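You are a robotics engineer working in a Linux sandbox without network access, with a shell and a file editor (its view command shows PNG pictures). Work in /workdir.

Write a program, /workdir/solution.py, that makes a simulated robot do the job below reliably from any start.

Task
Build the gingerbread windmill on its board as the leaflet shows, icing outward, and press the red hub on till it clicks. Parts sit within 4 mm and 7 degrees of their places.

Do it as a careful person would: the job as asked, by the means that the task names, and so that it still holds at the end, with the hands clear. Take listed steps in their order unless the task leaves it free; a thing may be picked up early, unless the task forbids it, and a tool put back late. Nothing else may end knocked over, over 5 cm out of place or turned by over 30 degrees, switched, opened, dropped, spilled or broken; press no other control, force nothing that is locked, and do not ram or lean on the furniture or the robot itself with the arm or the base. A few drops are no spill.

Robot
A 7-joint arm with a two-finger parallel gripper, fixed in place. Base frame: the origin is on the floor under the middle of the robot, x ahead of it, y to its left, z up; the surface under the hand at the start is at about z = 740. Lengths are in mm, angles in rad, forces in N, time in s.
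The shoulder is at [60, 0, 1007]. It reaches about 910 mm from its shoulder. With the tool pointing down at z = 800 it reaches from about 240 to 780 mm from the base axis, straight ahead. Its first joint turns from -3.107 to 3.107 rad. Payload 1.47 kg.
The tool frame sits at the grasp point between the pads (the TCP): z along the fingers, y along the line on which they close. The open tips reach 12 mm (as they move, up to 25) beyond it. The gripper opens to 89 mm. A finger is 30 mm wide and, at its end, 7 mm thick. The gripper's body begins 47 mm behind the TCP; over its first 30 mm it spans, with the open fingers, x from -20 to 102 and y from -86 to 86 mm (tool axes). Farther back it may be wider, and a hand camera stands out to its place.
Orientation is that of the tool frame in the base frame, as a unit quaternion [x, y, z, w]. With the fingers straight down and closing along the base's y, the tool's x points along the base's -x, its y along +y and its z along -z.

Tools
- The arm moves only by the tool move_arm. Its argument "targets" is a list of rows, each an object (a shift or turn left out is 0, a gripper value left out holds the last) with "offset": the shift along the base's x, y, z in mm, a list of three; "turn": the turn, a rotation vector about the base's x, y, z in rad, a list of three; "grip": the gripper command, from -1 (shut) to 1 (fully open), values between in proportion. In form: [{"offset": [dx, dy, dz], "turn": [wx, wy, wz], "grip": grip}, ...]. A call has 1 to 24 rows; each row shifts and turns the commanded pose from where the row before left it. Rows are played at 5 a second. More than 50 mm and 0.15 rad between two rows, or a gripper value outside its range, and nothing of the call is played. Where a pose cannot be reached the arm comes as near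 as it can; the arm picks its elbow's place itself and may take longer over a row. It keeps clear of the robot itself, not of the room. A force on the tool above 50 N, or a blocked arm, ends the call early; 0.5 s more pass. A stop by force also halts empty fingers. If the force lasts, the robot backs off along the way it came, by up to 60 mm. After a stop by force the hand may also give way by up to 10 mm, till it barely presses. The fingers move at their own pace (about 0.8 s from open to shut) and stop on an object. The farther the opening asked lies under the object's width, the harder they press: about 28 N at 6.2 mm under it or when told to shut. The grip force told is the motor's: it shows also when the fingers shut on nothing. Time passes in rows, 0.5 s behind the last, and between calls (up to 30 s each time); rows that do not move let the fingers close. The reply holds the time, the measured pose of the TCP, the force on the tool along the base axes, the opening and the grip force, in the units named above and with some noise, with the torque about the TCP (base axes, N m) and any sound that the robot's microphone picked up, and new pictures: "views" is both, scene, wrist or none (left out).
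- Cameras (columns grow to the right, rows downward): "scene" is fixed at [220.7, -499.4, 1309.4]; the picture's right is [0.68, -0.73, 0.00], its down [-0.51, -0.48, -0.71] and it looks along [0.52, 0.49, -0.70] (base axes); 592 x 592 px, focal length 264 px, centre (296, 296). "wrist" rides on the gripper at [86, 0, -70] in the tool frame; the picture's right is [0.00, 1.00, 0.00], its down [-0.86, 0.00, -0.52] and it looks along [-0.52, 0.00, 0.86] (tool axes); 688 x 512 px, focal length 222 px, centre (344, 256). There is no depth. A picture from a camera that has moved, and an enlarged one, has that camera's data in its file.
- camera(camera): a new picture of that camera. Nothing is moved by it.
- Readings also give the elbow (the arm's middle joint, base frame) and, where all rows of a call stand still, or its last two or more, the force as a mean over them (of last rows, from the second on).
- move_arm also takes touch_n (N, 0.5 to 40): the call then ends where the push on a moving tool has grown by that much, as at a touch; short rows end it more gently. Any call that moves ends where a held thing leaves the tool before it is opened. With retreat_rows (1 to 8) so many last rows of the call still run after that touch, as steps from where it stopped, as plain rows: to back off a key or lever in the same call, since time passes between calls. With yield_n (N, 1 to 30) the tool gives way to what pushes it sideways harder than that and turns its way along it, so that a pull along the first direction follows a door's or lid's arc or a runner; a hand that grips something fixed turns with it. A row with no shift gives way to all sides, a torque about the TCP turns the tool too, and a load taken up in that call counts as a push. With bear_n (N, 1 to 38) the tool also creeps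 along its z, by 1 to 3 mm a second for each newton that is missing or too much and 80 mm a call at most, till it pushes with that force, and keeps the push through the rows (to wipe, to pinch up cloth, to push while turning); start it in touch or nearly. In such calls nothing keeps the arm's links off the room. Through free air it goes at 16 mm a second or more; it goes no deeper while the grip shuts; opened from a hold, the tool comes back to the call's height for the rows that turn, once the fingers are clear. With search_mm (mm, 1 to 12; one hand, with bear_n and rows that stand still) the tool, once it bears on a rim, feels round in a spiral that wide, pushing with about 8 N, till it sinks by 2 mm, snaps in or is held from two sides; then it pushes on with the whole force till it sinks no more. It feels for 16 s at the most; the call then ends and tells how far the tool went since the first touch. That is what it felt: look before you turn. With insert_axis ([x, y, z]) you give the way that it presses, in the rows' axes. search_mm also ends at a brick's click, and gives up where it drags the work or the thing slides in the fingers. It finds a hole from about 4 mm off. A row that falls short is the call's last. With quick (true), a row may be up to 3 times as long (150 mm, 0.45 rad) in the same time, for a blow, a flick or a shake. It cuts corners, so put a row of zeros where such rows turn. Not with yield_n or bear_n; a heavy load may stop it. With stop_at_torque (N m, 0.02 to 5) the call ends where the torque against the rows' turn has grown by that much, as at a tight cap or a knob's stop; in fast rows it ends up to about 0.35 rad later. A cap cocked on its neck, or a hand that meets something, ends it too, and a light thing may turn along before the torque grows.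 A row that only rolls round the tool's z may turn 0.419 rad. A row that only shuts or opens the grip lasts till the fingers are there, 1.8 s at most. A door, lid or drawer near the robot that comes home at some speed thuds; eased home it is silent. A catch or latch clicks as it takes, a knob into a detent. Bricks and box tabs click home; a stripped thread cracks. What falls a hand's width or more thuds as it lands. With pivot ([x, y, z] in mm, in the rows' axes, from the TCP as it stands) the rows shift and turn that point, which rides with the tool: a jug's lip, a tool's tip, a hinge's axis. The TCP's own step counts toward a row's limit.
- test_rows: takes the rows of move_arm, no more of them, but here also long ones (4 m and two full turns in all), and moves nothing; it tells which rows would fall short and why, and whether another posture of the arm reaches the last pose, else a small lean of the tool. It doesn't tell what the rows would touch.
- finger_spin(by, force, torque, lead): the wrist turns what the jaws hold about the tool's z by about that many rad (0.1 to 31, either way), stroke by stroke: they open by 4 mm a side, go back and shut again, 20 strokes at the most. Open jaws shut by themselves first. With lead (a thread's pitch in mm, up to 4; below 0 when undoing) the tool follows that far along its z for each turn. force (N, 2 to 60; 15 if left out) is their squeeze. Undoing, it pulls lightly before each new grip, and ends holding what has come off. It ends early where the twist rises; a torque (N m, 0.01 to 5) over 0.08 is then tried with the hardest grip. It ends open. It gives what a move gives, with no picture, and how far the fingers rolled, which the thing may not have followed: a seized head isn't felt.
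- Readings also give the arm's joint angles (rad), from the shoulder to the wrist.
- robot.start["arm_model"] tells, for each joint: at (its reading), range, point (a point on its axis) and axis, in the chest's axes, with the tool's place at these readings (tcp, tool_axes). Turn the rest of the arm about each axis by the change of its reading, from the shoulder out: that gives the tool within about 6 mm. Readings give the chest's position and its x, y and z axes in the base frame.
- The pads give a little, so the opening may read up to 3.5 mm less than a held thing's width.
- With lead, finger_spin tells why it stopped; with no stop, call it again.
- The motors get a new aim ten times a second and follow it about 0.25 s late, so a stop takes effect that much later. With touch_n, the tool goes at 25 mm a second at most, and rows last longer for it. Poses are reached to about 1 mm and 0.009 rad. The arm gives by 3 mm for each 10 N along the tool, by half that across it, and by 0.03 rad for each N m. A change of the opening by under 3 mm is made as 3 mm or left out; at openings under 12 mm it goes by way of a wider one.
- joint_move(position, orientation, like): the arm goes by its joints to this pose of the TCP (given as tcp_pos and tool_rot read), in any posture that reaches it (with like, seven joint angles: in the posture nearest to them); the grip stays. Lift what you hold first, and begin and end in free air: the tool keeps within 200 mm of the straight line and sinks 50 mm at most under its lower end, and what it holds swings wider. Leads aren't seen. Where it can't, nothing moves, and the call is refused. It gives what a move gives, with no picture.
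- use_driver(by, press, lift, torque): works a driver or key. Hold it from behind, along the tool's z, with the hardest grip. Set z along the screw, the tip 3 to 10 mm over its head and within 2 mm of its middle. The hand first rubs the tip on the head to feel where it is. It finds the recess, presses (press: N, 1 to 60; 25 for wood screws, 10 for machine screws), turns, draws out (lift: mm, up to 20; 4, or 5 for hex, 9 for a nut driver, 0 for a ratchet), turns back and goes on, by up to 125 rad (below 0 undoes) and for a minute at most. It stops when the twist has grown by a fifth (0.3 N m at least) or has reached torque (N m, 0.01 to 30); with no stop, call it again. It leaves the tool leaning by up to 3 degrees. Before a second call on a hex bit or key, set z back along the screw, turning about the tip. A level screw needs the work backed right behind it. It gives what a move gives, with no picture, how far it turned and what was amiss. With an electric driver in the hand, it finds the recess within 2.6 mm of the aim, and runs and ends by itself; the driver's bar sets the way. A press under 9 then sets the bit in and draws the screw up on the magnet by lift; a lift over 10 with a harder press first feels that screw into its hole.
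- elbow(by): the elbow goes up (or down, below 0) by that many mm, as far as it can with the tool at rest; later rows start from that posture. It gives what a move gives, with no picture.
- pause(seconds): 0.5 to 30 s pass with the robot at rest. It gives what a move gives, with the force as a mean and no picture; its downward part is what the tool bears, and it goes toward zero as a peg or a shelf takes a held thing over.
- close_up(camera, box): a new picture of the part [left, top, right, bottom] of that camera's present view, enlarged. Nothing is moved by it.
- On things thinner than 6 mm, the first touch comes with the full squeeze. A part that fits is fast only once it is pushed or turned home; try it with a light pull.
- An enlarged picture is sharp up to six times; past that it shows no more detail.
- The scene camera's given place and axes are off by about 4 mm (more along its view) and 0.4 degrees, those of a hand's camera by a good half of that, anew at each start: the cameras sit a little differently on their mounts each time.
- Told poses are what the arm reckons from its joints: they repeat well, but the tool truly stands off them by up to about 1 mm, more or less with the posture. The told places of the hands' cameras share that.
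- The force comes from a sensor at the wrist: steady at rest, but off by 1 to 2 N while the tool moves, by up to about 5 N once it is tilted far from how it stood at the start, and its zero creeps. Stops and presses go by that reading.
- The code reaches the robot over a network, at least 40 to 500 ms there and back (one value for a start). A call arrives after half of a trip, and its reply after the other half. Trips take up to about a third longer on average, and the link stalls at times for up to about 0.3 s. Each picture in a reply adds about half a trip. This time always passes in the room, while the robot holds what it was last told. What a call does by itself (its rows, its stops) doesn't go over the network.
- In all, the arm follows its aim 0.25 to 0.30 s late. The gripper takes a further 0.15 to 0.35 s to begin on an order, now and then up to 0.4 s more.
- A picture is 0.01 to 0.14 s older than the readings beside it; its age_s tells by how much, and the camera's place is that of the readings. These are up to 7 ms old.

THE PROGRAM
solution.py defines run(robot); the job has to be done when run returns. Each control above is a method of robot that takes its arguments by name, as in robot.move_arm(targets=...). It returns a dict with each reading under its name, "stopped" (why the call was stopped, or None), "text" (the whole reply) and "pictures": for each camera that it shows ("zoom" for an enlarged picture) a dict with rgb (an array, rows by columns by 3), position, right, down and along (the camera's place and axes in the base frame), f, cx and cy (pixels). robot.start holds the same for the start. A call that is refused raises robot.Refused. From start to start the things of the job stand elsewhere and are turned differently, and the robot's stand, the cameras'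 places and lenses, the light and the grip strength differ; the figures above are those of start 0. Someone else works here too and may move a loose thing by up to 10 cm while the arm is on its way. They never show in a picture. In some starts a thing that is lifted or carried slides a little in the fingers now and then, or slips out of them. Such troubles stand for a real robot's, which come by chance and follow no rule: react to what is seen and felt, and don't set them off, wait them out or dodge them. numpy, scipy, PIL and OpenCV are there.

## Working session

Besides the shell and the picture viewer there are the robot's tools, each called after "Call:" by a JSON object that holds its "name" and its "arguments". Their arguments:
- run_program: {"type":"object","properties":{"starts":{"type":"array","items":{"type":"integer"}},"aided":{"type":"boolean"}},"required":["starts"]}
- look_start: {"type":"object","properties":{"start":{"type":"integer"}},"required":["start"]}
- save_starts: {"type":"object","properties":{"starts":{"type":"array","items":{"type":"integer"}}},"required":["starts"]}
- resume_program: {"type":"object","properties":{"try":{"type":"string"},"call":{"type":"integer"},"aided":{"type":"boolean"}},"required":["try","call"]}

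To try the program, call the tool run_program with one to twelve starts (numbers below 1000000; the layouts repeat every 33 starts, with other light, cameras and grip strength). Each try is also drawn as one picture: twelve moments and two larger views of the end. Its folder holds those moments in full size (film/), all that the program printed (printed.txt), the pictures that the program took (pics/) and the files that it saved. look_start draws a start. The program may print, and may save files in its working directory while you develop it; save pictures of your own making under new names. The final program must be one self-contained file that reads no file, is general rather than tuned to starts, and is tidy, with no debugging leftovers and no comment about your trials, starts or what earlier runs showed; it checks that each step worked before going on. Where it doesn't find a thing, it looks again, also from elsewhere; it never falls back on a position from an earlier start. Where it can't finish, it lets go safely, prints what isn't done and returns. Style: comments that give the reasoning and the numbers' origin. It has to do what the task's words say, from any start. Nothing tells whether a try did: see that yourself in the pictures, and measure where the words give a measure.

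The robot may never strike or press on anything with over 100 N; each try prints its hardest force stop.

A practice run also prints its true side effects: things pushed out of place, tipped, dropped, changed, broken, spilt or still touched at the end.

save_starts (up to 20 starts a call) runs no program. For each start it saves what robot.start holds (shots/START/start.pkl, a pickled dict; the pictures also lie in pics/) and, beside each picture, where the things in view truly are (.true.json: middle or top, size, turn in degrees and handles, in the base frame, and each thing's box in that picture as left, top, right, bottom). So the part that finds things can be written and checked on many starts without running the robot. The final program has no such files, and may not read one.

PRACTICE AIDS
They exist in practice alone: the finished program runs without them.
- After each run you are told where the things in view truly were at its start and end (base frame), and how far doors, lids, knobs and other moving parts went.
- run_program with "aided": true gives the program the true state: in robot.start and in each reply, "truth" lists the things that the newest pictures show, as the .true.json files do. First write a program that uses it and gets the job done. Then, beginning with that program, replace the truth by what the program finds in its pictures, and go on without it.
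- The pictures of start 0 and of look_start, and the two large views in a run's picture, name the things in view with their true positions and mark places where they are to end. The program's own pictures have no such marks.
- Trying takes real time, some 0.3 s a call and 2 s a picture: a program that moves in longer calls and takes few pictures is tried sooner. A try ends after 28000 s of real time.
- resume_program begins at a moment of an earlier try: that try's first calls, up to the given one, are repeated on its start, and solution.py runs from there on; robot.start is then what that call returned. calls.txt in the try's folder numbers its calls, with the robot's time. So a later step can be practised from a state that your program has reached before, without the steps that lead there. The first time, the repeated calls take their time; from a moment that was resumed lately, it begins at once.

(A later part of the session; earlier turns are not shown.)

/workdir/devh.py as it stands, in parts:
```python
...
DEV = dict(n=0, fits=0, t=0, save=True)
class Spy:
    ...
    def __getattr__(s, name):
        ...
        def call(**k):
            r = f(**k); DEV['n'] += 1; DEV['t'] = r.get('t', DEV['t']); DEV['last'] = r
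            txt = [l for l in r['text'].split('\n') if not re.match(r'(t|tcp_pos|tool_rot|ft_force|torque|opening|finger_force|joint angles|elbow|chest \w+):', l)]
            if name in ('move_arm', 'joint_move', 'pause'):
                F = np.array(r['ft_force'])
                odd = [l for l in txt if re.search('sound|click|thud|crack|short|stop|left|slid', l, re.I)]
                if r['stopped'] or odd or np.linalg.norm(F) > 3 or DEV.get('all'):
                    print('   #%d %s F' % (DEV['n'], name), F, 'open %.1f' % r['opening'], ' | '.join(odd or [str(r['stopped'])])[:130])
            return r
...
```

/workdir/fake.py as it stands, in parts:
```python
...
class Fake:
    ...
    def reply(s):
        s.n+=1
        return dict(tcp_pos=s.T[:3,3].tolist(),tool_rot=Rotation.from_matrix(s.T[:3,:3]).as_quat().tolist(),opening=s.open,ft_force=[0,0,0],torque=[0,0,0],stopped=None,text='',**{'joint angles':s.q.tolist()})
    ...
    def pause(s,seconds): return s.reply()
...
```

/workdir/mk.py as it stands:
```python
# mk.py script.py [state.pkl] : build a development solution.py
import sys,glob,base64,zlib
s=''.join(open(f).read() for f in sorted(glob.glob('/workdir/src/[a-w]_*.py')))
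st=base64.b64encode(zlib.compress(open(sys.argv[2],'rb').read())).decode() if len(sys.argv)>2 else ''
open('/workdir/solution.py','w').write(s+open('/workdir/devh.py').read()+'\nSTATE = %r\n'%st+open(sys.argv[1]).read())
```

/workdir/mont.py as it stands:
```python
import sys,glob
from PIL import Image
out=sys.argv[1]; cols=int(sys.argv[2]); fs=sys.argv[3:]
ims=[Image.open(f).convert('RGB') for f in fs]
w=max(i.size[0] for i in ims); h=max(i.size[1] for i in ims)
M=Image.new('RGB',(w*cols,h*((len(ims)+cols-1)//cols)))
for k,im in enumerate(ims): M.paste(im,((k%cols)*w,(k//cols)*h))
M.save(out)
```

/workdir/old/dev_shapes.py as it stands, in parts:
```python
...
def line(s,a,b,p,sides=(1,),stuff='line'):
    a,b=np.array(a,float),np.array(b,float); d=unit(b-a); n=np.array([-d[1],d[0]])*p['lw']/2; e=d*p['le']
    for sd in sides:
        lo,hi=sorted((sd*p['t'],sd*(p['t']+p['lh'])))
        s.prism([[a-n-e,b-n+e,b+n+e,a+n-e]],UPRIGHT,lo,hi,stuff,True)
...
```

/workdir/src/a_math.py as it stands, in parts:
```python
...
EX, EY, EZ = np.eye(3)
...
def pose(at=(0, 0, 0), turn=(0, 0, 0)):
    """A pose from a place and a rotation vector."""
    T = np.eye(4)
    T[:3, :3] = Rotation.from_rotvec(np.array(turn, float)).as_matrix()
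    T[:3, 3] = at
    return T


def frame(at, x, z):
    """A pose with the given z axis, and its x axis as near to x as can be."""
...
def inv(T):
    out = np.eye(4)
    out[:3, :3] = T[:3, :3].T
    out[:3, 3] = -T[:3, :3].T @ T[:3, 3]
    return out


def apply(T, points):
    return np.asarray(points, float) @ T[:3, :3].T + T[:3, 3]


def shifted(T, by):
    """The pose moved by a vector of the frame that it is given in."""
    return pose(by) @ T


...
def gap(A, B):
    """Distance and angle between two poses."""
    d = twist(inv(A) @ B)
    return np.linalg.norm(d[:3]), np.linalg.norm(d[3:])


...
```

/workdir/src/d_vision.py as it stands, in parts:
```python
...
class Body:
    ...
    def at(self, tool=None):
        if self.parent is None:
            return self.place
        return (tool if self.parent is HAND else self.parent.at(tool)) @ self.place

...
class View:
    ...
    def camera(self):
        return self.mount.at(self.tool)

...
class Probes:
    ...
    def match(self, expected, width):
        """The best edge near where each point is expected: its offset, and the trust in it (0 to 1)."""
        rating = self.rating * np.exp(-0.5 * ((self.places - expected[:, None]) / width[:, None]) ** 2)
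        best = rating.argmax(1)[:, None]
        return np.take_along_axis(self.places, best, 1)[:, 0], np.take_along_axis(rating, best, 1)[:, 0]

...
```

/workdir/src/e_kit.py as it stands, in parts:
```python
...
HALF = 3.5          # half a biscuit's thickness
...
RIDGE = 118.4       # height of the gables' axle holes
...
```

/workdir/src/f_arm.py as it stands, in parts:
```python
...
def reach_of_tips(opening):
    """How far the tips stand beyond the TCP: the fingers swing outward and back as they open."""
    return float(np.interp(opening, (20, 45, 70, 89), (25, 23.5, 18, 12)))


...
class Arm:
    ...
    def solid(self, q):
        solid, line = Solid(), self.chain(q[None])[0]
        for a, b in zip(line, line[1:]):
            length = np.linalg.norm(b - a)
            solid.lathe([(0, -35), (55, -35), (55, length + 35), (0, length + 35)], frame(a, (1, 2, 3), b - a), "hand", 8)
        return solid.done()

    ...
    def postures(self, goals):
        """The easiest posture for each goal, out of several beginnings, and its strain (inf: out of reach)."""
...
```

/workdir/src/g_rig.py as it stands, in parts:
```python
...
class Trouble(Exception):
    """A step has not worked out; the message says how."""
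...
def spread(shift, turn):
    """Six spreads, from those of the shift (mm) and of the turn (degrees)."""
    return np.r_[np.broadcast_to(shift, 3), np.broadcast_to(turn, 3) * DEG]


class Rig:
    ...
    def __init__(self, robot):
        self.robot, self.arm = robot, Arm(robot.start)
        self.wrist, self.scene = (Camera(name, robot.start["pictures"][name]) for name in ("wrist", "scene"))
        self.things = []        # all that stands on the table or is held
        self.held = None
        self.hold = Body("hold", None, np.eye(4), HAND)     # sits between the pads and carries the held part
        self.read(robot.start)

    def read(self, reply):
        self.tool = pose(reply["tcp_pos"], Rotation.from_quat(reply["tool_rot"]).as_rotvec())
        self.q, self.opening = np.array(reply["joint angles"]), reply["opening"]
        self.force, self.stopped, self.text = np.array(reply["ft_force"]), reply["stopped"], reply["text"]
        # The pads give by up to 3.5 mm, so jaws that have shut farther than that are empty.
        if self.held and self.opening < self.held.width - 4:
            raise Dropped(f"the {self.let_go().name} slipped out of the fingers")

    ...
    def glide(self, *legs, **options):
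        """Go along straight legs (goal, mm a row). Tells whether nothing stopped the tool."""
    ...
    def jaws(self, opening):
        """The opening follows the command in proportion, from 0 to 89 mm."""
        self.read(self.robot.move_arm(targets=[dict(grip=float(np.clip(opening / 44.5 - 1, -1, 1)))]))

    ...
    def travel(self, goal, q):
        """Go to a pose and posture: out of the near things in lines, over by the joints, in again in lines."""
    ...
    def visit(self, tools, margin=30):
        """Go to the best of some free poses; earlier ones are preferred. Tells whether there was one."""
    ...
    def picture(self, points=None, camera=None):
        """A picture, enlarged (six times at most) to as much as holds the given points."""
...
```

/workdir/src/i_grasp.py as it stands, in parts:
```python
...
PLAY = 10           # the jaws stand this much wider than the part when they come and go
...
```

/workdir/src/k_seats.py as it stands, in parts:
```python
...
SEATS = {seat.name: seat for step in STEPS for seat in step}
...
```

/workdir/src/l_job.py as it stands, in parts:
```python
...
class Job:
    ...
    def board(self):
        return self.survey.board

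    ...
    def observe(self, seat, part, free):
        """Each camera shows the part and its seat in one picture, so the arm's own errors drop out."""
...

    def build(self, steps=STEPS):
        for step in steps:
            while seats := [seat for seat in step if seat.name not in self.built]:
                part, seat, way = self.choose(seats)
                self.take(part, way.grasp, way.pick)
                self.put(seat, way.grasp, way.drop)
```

View /workdir/v/m.png

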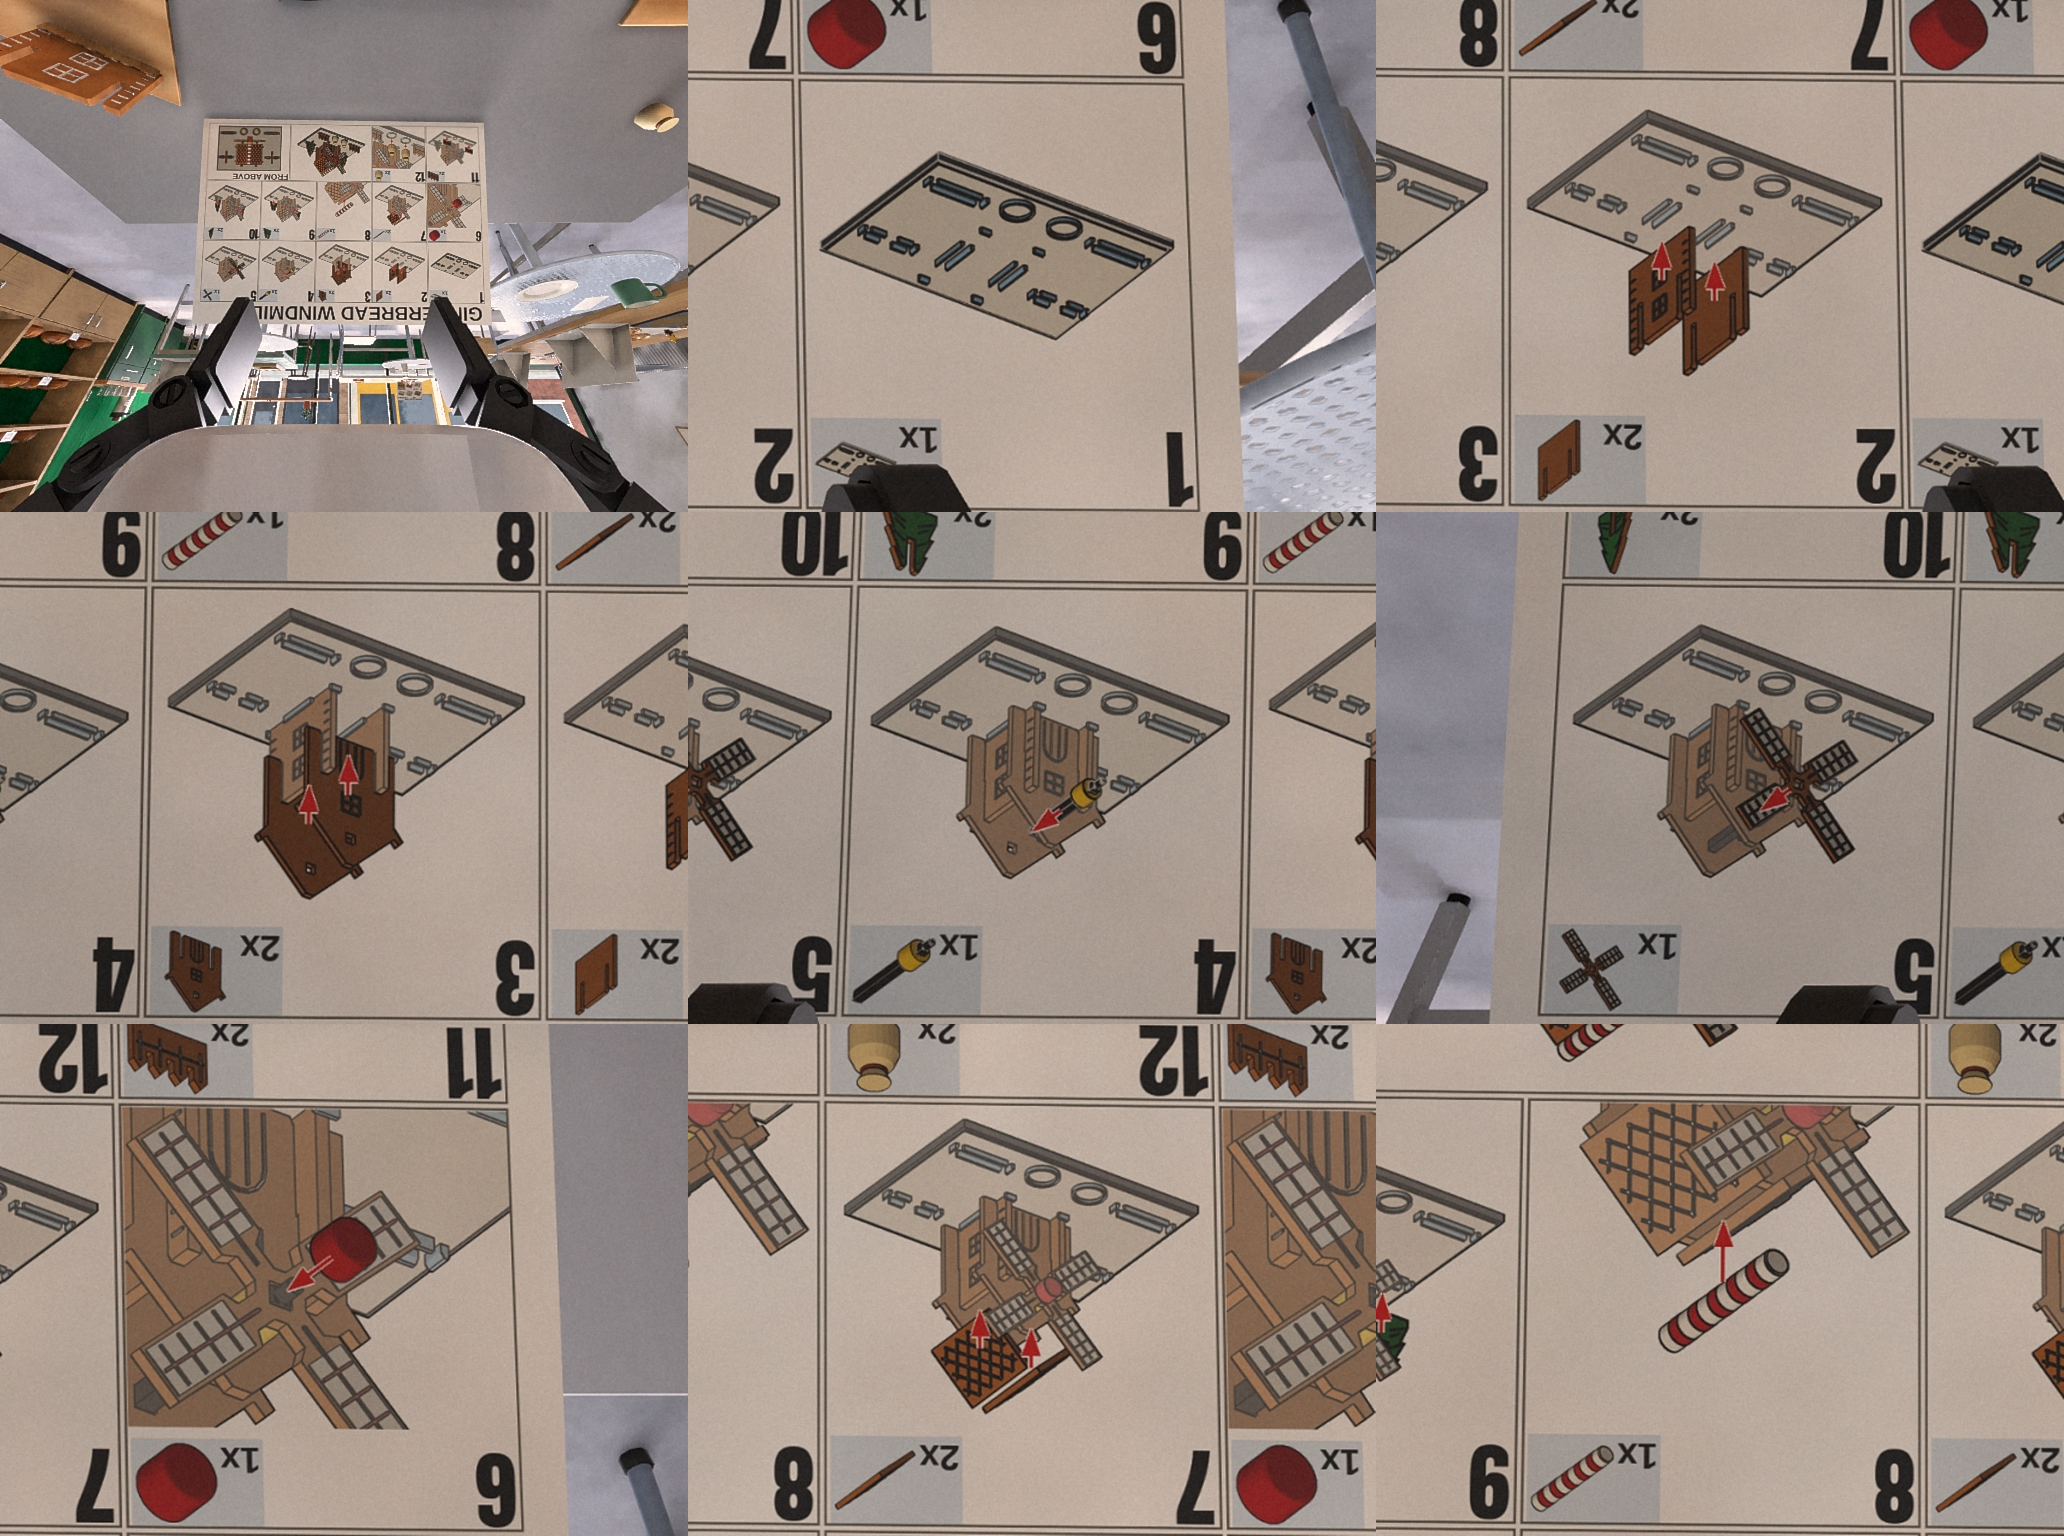

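```bash
cd /workdir && python3 mont.py v/m.png 3 runs/005_start0/pics/{011,012,014,015,016,017}_zoom.png; ls runs/007_start0/pics runs/008_start0/pics runs/009_start0/pics | grep png | tr '\n' ' '; cat runs/017_start0/printed.txt | tail -40
```

```text
000_scene.png 000_wrist.png 002_zoom.png 003_wrist.png 005_zoom.png 006_wrist.png 009_zoom.png 010_wrist.png 012_zoom.png 013_wrist.png 014_zoom.png 015_zoom.png 016_zoom.png 025_wrist.png 026_zoom.png 029_zoom.png 031_zoom.png 044_wrist.png 045_zoom.png 048_zoom.png 051_zoom.png 068_wrist.png 069_zoom.png 072_zoom.png 074_zoom.png 091_wrist.png 092_zoom.png 094_zoom.png 097_zoom.png 113_wrist.png 114_zoom.png 116_zoom.png 119_zoom.png 134_wrist.png 135_zoom.png 138_zoom.png 140_zoom.png 155_wrist.png 156_zoom.png 159_zoom.png 161_zoom.png 000_scene.png 000_wrist.png 003_zoom.png 006_zoom.png 008_zoom.png 010_zoom.png 011_zoom.png 014_zoom.png 015_zoom.png 026_wrist.png 027_zoom.png 030_zoom.png 032_zoom.png 053_wrist.png 054_zoom.png 056_zoom.png 059_zoom.png 000_scene.png 000_wrist.png 002_zoom.png 003_wrist.png 006_zoom.png 007_wrist.png 010_zoom.png 011_wrist.png 014_zoom.png 015_wrist.png 018_zoom.png 019_wrist.png 021_zoom.png 022_wrist.png 025_zoom.png 026_wrist.png 029_zoom.png 030_wrist.png 032_zoom.png 033_wrist.png 035_zoom.png 037_wrist.png 7 moved 5.9 F [4.4 0.2 2. ] along 4.4
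  fit4 #239 hold[-0.1 0.0 0.0 -0.0 -0.0 -0.0]; board[-0.1 -0.3 0.8 -0.5 -0.1 0.0]; scene[2.2 -0.4 -1.0 -0.1 0.0 0.3]; axle[0.3 -0.1 0.1 0.5 -0.0 -0.4] | sup hub 0.73/62 c0.77 board 0.60/1809 c0.93 axle 0.69/213 c0.64 0.8s
   #240 move_arm F [5.  0.4 2.8] open 23.7 None
8 moved 6.1 F [5.  0.4 2.8] along 5.0
   #241 move_arm F [5.6 0.5 3.2] open 23.7 None
9 moved 7.1 F [5.6 0.5 3.2] along 5.6
   #242 move_arm F [5.9 0.  3.8] open 23.7 None
10 moved 7.9 F [5.9 0.  3.8] along 5.9
   #243 move_arm F [6.1 0.  4.1] open 23.7 None
11 moved 8.7 F [6.1 0.  4.1] along 6.1
  fit5 #245 hold[0.0 0.0 -0.2 -0.0 -0.1 -0.0]; board[0.3 0.3 -0.4 -0.2 -0.1 0.0]; scene[0.7 -1.2 -1.3 -0.2 0.1 0.1]; axle[1.2 0.3 0.2 1.1 -0.0 -1.0] | sup hub 0.66/72 c0.77 board 0.57/1827 c0.91 axle 0.69/215 c0.63 0.9s
t: 414.7
tcp_pos: [510.7, 47.1, 890.0]
tool_rot: [0.997, 0.012, -0.082, 0.002]
ft_force: [6.1, 0.0, 4.1]
mean force: [6.28, -0.1, 4.1]
torque: [-0.06, 0.02, 0.01]
opening: 23.7
finger_force: 27.6
joint angles: [0.087, 0.155, 0.012, 2.054, 0.01, 1.096, 0.07]
elbow: [156.9, 8.9, 1287.9]
joints allow a turn about the tool's z of: [2.967, -3.142]
chest position: [0.0, 0.0, 1006.8]
chest axes: [[1.0, 0.0, -0.0001], [0.0, 1.0, 0.0], [0.0001, 0.0, 1.0]]
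Traceback (most recent call last):
  File "solution.py", line 1725, in run
    script(job)
  File "solution.py", line 1745, in script
    job.build(STEPS[:5])
  File "solution.py", line 1627, in build
    self.put(seat, way.grasp, way.drop)
  File "solution.py", line 1705, in g
    return f(self, *a, **k)
  File "solution.py", line 1610, in put
    left = self.advance(goal, way, depth + 2, 3)
  File "solution.py", line 1743, in advance
    raise Trouble('enough')
<run_path>.Trouble: enough

END call 245 t 414.7
```

View /workdir/v/m.png

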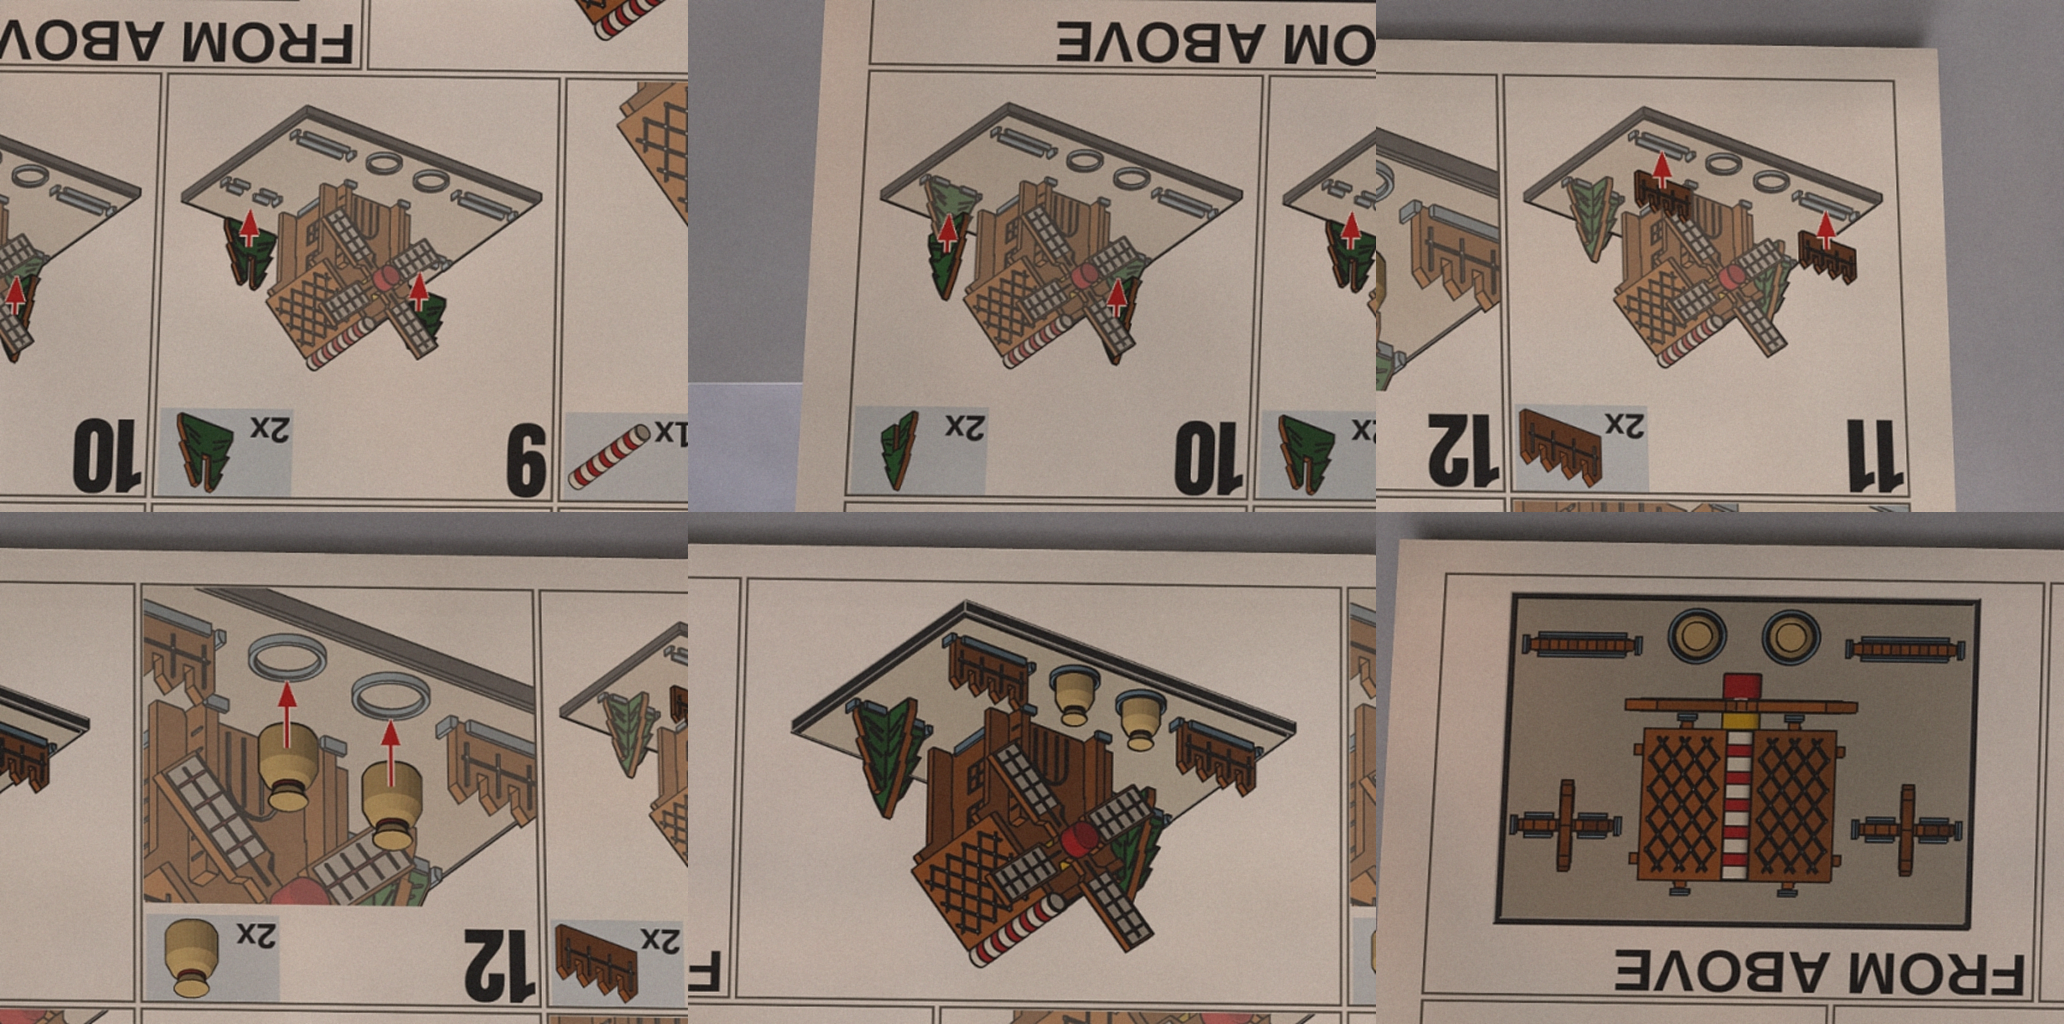

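```bash
cd /workdir && cat > t7.py <<'E'
import cv2,numpy as np
from PIL import Image
im=np.array(Image.open('runs/005_start0/pics/017_zoom.png').convert('RGB'))
# outer corners of board (in 017 pic coordinates)
src=np.float32([[1511-1376,592-512],[1981-1376,600-512],[1971-1376,930-512],[1494-1376,923-512]])
s=6
dst=np.float32([[150,-110],[-150,-110],[-150,110],[150,110]])
dst=np.float32([[(x+160)*s,(y+120)*s] for x,y in dst])
H=cv2.getPerspectiveTransform(src,dst)
o=cv2.warpPerspective(im,H,(320*s,240*s),flags=cv2.INTER_CUBIC)
o=np.clip(o*1.4,0,255).astype(np.uint8)
for y in range(-110,111,10):
    cv2.line(o,(0,(y+120)*s),(40,(y+120)*s),(0,0,255)); cv2.putText(o,str(y),(42,(y+120)*s+4),0,.5,(0,0,255))
    for x in (-25,25): cv2.line(o,((x+160)*s-6,(y+120)*s),((x+160)*s+6,(y+120)*s),(0,255,255))
Image.fromarray(o).save('v/m.png')
E
python3 t7.py
```

```text
(no output)
```

View /workdir/v/m.png

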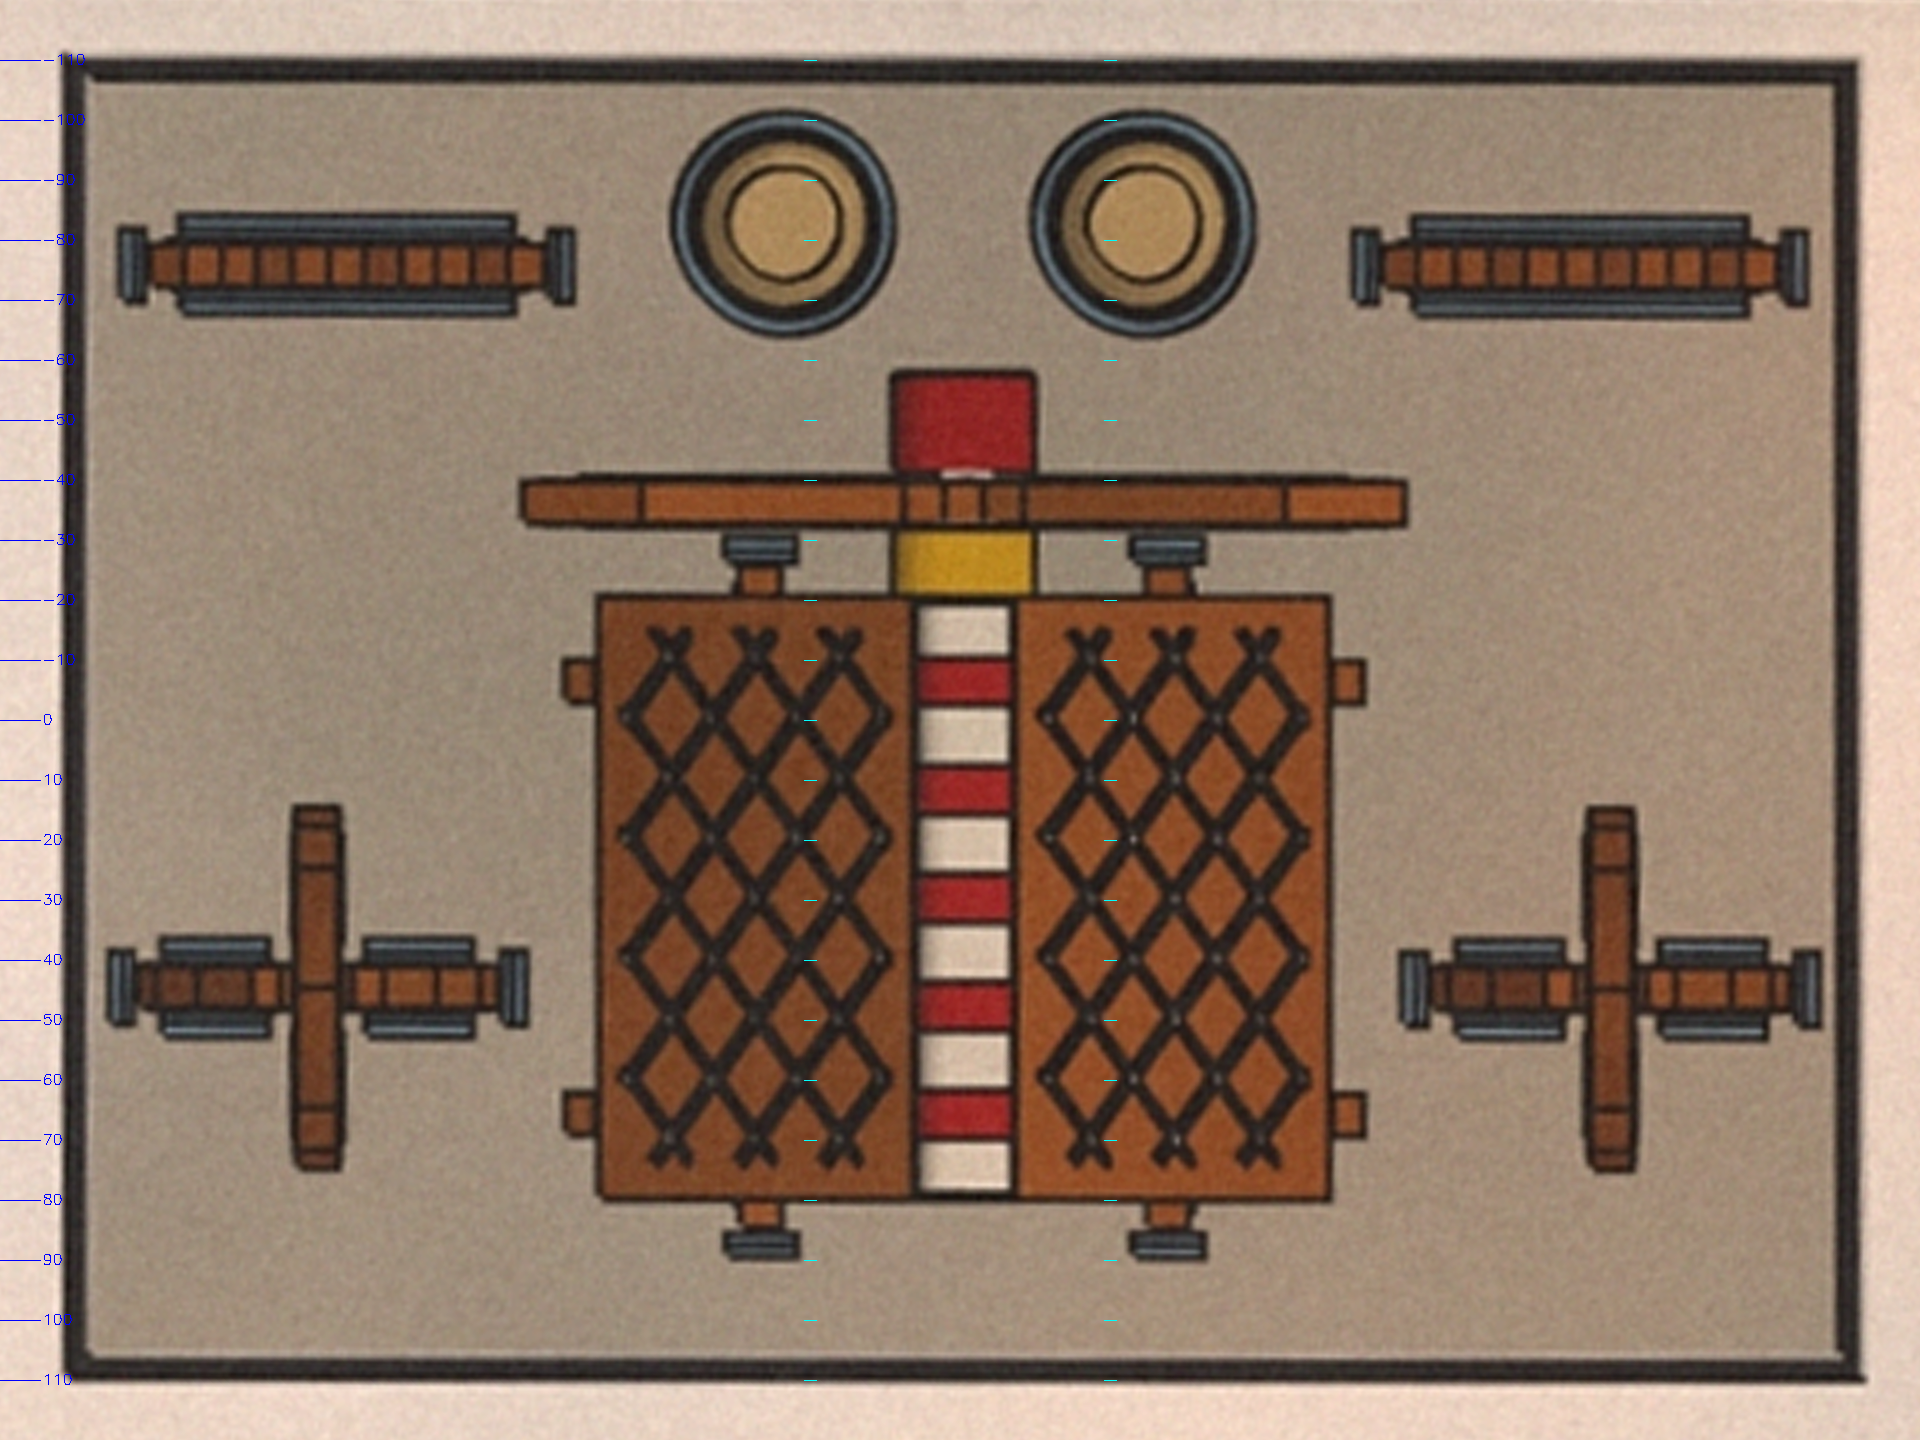

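```bash
cd /workdir && python3 - <<'E'
import re
s=open('devh.py').read()
s=s.replace("""            if name in ('move_arm', 'joint_move', 'pause'):
                F = np.array(r['ft_force'])
""","""            extra = set(r) - {'t', 'tcp_pos', 'tool_rot', 'ft_force', 'torque', 'opening', 'finger_force', 'joint angles', 'elbow', 'chest position', 'chest axes', 'stopped', 'text', 'pictures', 'mean force', 'truth', "joints allow a turn about the tool's z of"}
            if extra: print('   #%d %s keys' % (DEV['n'], name), {k: r[k] for k in extra})
            if DEV.get('text'): print('   #%d %s t %.1f' % (DEV['n'], name, DEV['t']), [l for l in txt if not re.match('mean force|joints allow', l)])
            if 'ft_force' in r and name not in ('close_up', 'camera'):
                F = np.array(r['ft_force'])
""")
open('devh.py','w').write(s)
E
cat > s4.py <<'E'
def tr(rig, *names):
    r = rig.robot.camera(camera='wrist')
    for t in r.get('truth', []):
        if any(n in t['name'] for n in names) and np.linalg.norm(np.array(t['centre'][:2]) - DEV['job'].board.at()[:2, 3]) < 150:
            print('     ', t['name'], apply(inv(DEV['job'].board.at()), t['centre']), {k: v for k, v in t.items() if k not in ('name', 'centre', 'box', 'foot_top_z')})
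def script(job):
    rig = job.rig
    DEV['all'] = True; DEV['text'] = True
    axle, hub, gable = (job.built[n] for n in ('axle', 'hub', 'front gable'))
    front = apply(inv(axle.at()) @ hub.at(), (0, -16, 0)); back = apply(inv(axle.at()) @ gable.at(), (0, HALF, RIDGE))
    span = back[1] - front[1]
    N = ('hub', 'axle', 'sail', 'gable')
    tr(rig, *N)
    def tool(opening, up=6.0, side=1): return axle.at() @ frame((0, (front[1] + back[1]) / 2 + 0.5, up + reach_of_tips(opening)), side * EX, -EZ)
    rig.jaws(span + 10)
    side = min((1, -1), key=lambda s: rig.arm.postures(tool(span + 10, 40, s)[None])[1][0])
    goal = tool(span + 10, 40, side)
    rig.travel(goal, rig.arm.postures(goal[None])[0][0])
    rig.glide((tool(span + 10, 10, side), 4), touch_n=3)
    rig.glide((tool(span, 6, side), 1))
    rig.jaws(0); rig.robot.pause(seconds=2)
    tr(rig, *N)
    rig.jaws(span + 10)
    rig.glide((tool(span + 10, 40, side), 4))
    tr(rig, *N)
    # pull
    rig.jaws(34)
    g = min((hub.at() @ frame((0, -12, reach_of_tips(24) - 4), s * EY, -EZ) for s in (1, -1)), key=lambda T: rig.arm.postures(T[None])[1][0])
    g = shifted(g, -8 * axle.at()[:3, 1])
    up = g @ pose(-EZ * 90)
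    rig.travel(up, rig.arm.postures(up[None])[0][0])
    rig.glide((g, 4), touch_n=3)
    rig.jaws(0)
    rig.glide((shifted(rig.tool, -5 * axle.at()[:3, 1]), 1))
    tr(rig, *N)
    rig.picture(apply(hub.at(), hub.solid.corners * 4)); rig.picture(apply(hub.at(), hub.solid.corners * 4), rig.scene)
E
python3 mk.py s4.py runs/018_start0/state_232.pkl
```

```text
(no output)
```

Call:
{"name": "resume_program", "arguments": {"try": "018_start0", "call": 232, "aided": true}}

```text
start 0: the program ran to its end; ended at 438 s after 22 calls; force stops 0; side effects: gm hub is still touched; picture: runs/019_start0/film.png
truly, at the start (base frame, mm): iced windmill board middle [455.0, 43.0, 750.0], turned 91.0 degrees; gingerbread wall middle [473.0, 494.0, 798.0], turned -90.0 degrees; gingerbread gable middle [557.0, 508.0, 823.0], turned -90.0 degrees; gingerbread roof middle [473.0, 344.0, 785.0], turned -90.0 degrees; forked gingerbread tree middle [387.0, 519.0, 784.0], turned -90.0 degrees; pointed gingerbread tree middle [388.0, 419.0, 794.0], turned -90.0 degrees; gingerbread fence middle [388.0, 319.0, 769.0], turned -90.0 degrees; marzipan sack middle [680.0, 412.0, 759.0], turned -41.0 degrees; gingerbread wall middle [610.0, -320.0, 798.0], turned -114.0 degrees; gingerbread gable middle [546.0, -461.0, 823.0], turned -114.0 degrees; gingerbread roof middle [469.0, -426.0, 785.0], turned -114.0 degrees; forked gingerbread tree middle [530.0, -290.0, 784.0], turned -114.0 degrees; pointed gingerbread tree middle [383.0, -410.0, 794.0], turned -114.0 degrees; gingerbread fence middle [314.0, -367.0, 769.0], turned -114.0 degrees; marzipan sack middle [255.0, 220.0, 759.0], turned -117.0 degrees; gingerbread sail cross middle [558.0, 342.0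, 822.0], turned -90.0 degrees
truly, at the end (base frame, mm): iced windmill board middle [455.0, 43.0, 750.0], turned 91.0 degrees; gingerbread wall middle [426.0, 78.0, 804.0], turned -179.0 degrees; gingerbread gable middle [463.0, 45.0, 829.0], turned 91.0 degrees; gingerbread roof middle [473.0, 344.0, 785.0], turned -90.0 degrees; forked gingerbread tree middle [388.0, 519.0, 784.0], turned -90.0 degrees; pointed gingerbread tree middle [388.0, 419.0, 794.0], turned -90.0 degrees; gingerbread fence middle [388.0, 319.0, 769.0], turned -90.0 degrees; gingerbread wall middle [427.0, 10.0, 804.0], turned 1.0 degrees; gingerbread gable middle [390.0, 44.0, 829.0], turned -89.0 degrees; gingerbread roof middle [468.0, -426.0, 785.0], turned -114.0 degrees; forked gingerbread tree middle [530.0, -289.0, 784.0], turned -114.0 degrees; pointed gingerbread tree middle [382.0, -409.0, 794.0], turned -114.0 degrees; gingerbread fence middle [314.0, -367.0, 769.0], turned -114.0 degrees; marzipan sack middle [255.0, 220.0, 759.0], turned -117.0 degrees; gingerbread sail cross middle [495.0, 46.0, 871.0], turned 90.0 degrees; liquorice axle middle [447.0, 45.0, 872.0], turned 91.0 degrees
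6  0.1 -0.4] open 67.0 None
   #240 move_arm keys {'heard': 'snap'}
   #240 move_arm t 415.6 ['heard: snap']
   #240 move_arm F [-0.7  0.2  2.4] open 53.6 None
   #241 pause t 418.3 []
   #241 pause F [-0.7  0.2  2.3] open 53.6 None
   #242 camera keys {'taken': ''}
   #242 camera t 418.3 ['taken']
      gingerbread gable [ 1.81 -7.05 74.23] {'size': [133.0, 7.0, 150.0], 'yaw': 91.0, 'tilt': 2}
      gingerbread gable [ 1.63 65.95 74.85] {'size': [133.0, 7.0, 150.0], 'yaw': -89.0, 'tilt': 1}
      gingerbread sail cross [  2.41 -38.42 115.97] {'size': [147.0, 7.0, 147.0], 'yaw': 90.0, 'tilt': 1}
      liquorice axle [  1.95  10.58 117.38] {'size': [24.0, 24.0, 127.0], 'yaw': 91.0, 'tilt': 91}
   #243 move_arm t 419.9 []
   #243 move_arm F [-0.3  0.4 -0.1] open 67.0 None
   #244 move_arm t 422.5 []
   #244 move_arm F [-0.3  0.  -0.2] open 67.0 None
   #245 camera keys {'taken': ''}
   #245 camera t 422.5 ['taken']
      gingerbread gable [ 1.84 -5.05 74.25] {'size': [133.0, 7.0, 150.0], 'yaw': 91.0, 'tilt': 1}
      gingerbread gable [ 1.63 65.95 74.85] {'size': [133.0, 7.0, 150.0], 'yaw': -89.0, 'tilt': 0}
      gingerbread sail cross [  3.43 -36.43 115.98] {'size': [147.0, 7.0, 147.0], 'yaw': 90.0, 'tilt': 1}
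      liquorice axle [  1.97  11.58 117.39] {'size': [24.0, 24.0, 127.0], 'yaw': 91.0, 'tilt': 91}
   #246 move_arm t 424.4 []
   #246 move_arm F [-0.4  0.  -0.2] open 33.7 None
   #247 move_arm t 425.7 []
   #247 move_arm F [-0.4  0.3 -0.2] open 33.7 None
   #248 joint_move t 428.4 []
   #248 joint_move F [-0.5  0.3 -0.2] open 33.7 None
   #249 move_arm t 433.8 []
   #249 move_arm F [-0.4  0.   0.1] open 33.7 None
   #250 move_arm t 435.1 []
   #250 move_arm F [-0.3  0.   0.2] open 23.7 None
   #251 move_arm t 436.9 []
   #251 move_arm F [-1.1  0.3 -0.1] open 23.7 None
   #252 camera keys {'taken': ''}
   #252 camera t 436.9 ['taken']
      gingerbread gable [ 1.8  -8.05 74.22] {'size': [133.0, 7.0, 150.0], 'yaw': 91.0, 'tilt': 3}
      gingerbread gable [ 1.6  63.95 74.83] {'size': [133.0, 7.0, 150.0], 'yaw': -89.0, 'tilt': 2}
      gingerbread sail cross [  3.38 -41.43 115.94] {'size': [147.0, 7.0, 147.0], 'yaw': 90.0, 'tilt': 1}
   #253 close_up keys {'1.97 times; it has an f, cx and cy of its own': ''}
   #253 close_up t 436.9 ['1.97 times; it has an f, cx and cy of its own']
   #254 close_up keys {'6.00 times; it has an f, cx and cy of its own': ''}
   #254 close_up t 436.9 ['6.00 times; it has an f, cx and cy of its own']
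END call 254 t 436.9
```

```bash
cd /workdir
python3 - <<'E'
s=open('src/g_rig.py').read()
s=s.replace("""        self.held = None
        self.hold""","""        self.held, self.sounds = None, []
        self.hold""")
s=s.replace("""        # The pads give by""","""        self.sounds += [reply["heard"]] if reply.get("heard") else []
        # The pads give by""")
open('src/g_rig.py','w').write(s)
s=open('src/l_job.py').read()
s=s.replace("""    def build(self""",'''    def press_hub(self):
        """The house stands loose and tips at some 2 N, so the jaws pinch hub and front gable together instead.

        The tips stop 1 mm above the axle, where the front finger still has 5 mm of the hub's face.
        """
        rig = self.rig
        axle, hub, gable = (self.built[name] for name in ("axle", "hub", "front gable"))

        def astride(height, side):
            front, back = apply(hub.at(), -16 * EY), apply(gable.at(), (0, HALF, RIDGE))
            ends = apply(inv(axle.at()), [front, back])[:, 1]
            across = np.cross(axle.at()[:3, 1], EZ) * side
            return frame(apply(axle.at(), EY * ends.mean()) + EZ * (height + reach_of_tips(54)), across, -EZ)

        rig.jaws(56 + PLAY)
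        if not rig.visit([astride(45, side) for side in (1, -1)], margin=3):
            raise Trouble("the arm cannot get over the hub")
        side = min((1, -1), key=lambda s: gap(rig.tool, astride(45, s))[1])
        self.observe(SEATS["hub"], hub, {hub: spread(1, 1)})
        rig.glide((astride(36, side), 4))
        if rig.glide((astride(6, side), 3), touch_n=3):
            rig.jaws(0)
        rig.jaws(56 + PLAY)
        rig.glide((astride(45, side), 5))

    def build(self''')
open('src/l_job.py','w').write(s)
s=open('devh.py').read()
s=s.replace("""'truth', "joints allow""","""'truth', 'taken', "joints allow""").replace("if extra: print","extra = {k for k in extra if 'times' not in k}\n            if extra: print")
open('devh.py','w').write(s)
E
cat > s4.py <<'E'
def script(job):
    job.press_hub(); print(job.rig.sounds)
    job.build()
E
python3 mk.py s4.py runs/018_start0/state_232.pkl
```

```text
(no output)
```

Call:
{"name": "resume_program", "arguments": {"try": "018_start0", "call": 232}}

```text
start 0: the program ran to its end; ended at 573 s after 102 calls; force stops 0; side effects: gm fir1 is still touched; picture: runs/020_start0/film.png
truly, at the start (base frame, mm): iced windmill board middle [455.0, 43.0, 750.0], turned 91.0 degrees; gingerbread wall middle [473.0, 494.0, 798.0], turned -90.0 degrees; gingerbread gable middle [557.0, 508.0, 823.0], turned -90.0 degrees; gingerbread roof middle [473.0, 344.0, 785.0], turned -90.0 degrees; forked gingerbread tree middle [387.0, 519.0, 784.0], turned -90.0 degrees; pointed gingerbread tree middle [388.0, 419.0, 794.0], turned -90.0 degrees; gingerbread fence middle [388.0, 319.0, 769.0], turned -90.0 degrees; marzipan sack middle [680.0, 412.0, 759.0], turned -41.0 degrees; gingerbread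 wall middle [610.0, -320.0, 798.0], turned -114.0 degrees; gingerbread gable middle [546.0, -461.0, 823.0], turned -114.0 degrees; gingerbread roof middle [469.0, -426.0, 785.0], turned -114.0 degrees; forked gingerbread tree middle [530.0, -290.0, 784.0], turned -114.0 degrees; pointed gingerbread tree middle [383.0, -410.0, 794.0], turned -114.0 degrees; gingerbread fence middle [314.0, -367.0, 769.0], turned -114.0 degrees; marzipan sack middle [255.0, 220.0, 759.0], turned -117.0 degrees; gingerbread sail cross middle [558.0, 342.0, 822.0], turned -90.0 degrees
truly, at the end (base frame, mm): iced windmill board middle [455.0, 43.0, 750.0], turned 91.0 degrees; gingerbread wall middle [424.0, 78.0, 804.0], turned -179.0 degrees; gingerbread gable middle [460.0, 45.0, 829.0], turned 91.0 degrees; gingerbread roof middle [426.0, 12.0, 881.0], turned 1.0 degrees; forked gingerbread tree middle [388.0, 519.0, 784.0], turned -90.0 degrees; pointed gingerbread tree middle [388.0, 419.0, 794.0], turned -90.0 degrees; gingerbread fence middle [388.0, 319.0, 769.0], turned -90.0 degrees; marzipan sack middle [680.0, 412.0, 759.0], turned -41.0 degrees; gingerbread wall middle [425.0, 10.0, 804.0], turned 1.0 degrees; gingerbread gable middle [388.0, 43.0, 829.0], turned -89.0 degrees; gingerbread roof middle [424.0, 76.0, 881.0], turned -179.0 degrees; forked gingerbread tree middle [409.0, 153.0, 796.0], turned 90.0 degrees; pointed gingerbread tree middle [383.0, -409.0, 794.0], turned -114.0 degrees; gingerbread fence middle [314.0, -367.0, 769.0], turned -114.0 degrees; marzipan sack middle [255.0, 220.0, 759.0], turned -117.0 degrees; gingerbread sail cross middle [490.0, 46.0, 871.0], turned 91.0 degrees
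[-0.5 0.5 0.1 -0.1 0.0 -0.2]; scene[-0.6 -0.6 -1.2 -0.1 0.1 0.1]; gable[0.4 -0.3 -0.2 -0.2 0.1 0.1]; gable[-0.2 0.3 -0.1 0.3 0.0 -0.0] | sup roof 0.93/3052 c0.71 board 0.67/1715 c0.98 gable 0.63/221 c0.92 gable 0.87/442 c0.80 1.3s
== stick at call 292 t 503
 take stick g 0.02 at [ 0.   0.  21.5] depth 8 cost 0.00 tilt 0 q [-0.64  0.25 -0.    2.34 -0.    0.56 -0.22]
  fit8 #297 tray[1.3 0.1 0.1 0.1 0.1 -0.1]; stick[0.5 -0.4 0.0 0.1 -0.0 0.0] | sup tray 0.62/970 c0.98 stick 0.75/435 c0.88 0.4s
 put stick cost 0.52 tilt 0 q [ 0.12 -0.31 -0.    2.45 -0.    1.    0.1 ]
  fit9 #307 hold[-0.7 0.3 0.8 -0.0 0.7 -0.4]; board[0.6 0.1 -0.1 0.1 -0.1 0.1]; scene[-0.8 -0.5 0.8 -0.0 0.0 -0.0]; gable[0.2 -0.0 0.1 -0.1 -0.0 0.2]; gable[-0.1 0.3 -0.0 0.1 -0.0 -0.1] | sup stick 0.72/623 c0.89 board 0.56/1370 c0.97 gable 0.59/172 c0.93 gable 0.92/300 c0.86 1.6s
  fit10 #315 stick[0.0 0.1 0.7 0.2 -0.1 -0.1]; board[-0.0 0.2 0.1 0.0 0.1 -0.0]; scene[-0.2 -0.7 -0.0 -0.1 0.0 -0.0]; gable[-0.0 -0.0 0.0 0.0 -0.1 0.1]; gable[-0.1 0.1 -0.0 0.0 0.0 0.0] | sup stick 0.84/684 c0.90 board 0.53/1488 c0.96 gable 0.55/175 c0.93 gable 0.93/330 c0.88 1.4s
== fork at call 316 t 540
 take fork g 0.20 at [ 0.  0. 65.] depth 32 cost 0.00 tilt 0 q [-0.55  0.47  0.    1.88  0.    0.8   1.45]
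  fit11 #321 tray[-0.2 -0.3 0.4 -0.1 0.0 0.2]; fork[-0.6 0.3 -0.0 -0.2 0.0 0.0] | sup tray 0.72/1078 c0.96 fork 0.91/208 c0.88 0.2s
 put right fork cost 0.00 tilt 0 q [ 0.41 -0.04 -0.    2.57 -0.01  0.6  -1.16]
  fit12 #331 hold[-3.1 0.2 2.1 0.4 -1.4 0.1]; board[1.0 -1.8 0.4 -0.0 -0.1 0.3]; scene[3.0 -1.8 1.4 0.0 -0.2 -0.1] | sup fork 0.66/168 c0.69 board 0.78/2422 c0.95 1.1s
   #334 move_arm keys {'stopped in row 5': "the force on the tool changed by as much as was asked; the commanded pose now lies on the row's line, as far along as the tool got"}
   #334 move_arm F [-0.6 -0.1 -0.1] open 5.5 stopped in row 5: the force on the tool changed by as much as was asked; the commanded pose now lies on the row's line, as far alo
Traceback (most recent call last):
  File "solution.py", line 1755, in run
    script(job)
  File "solution.py", line 1763, in script
    job.build()
  File "solution.py", line 1653, in build
    self.put(seat, way.grasp, way.drop)
  File "solution.py", line 1735, in g
    return f(self, *a, **k)
  File "solution.py", line 1613, in put
    raise Trouble(f"the {seat.name} stops {left:.0f} mm short of its seat")
<run_path>.Trouble: the right fork stops 5 mm short of its seat

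END call 334 t 572.7
```

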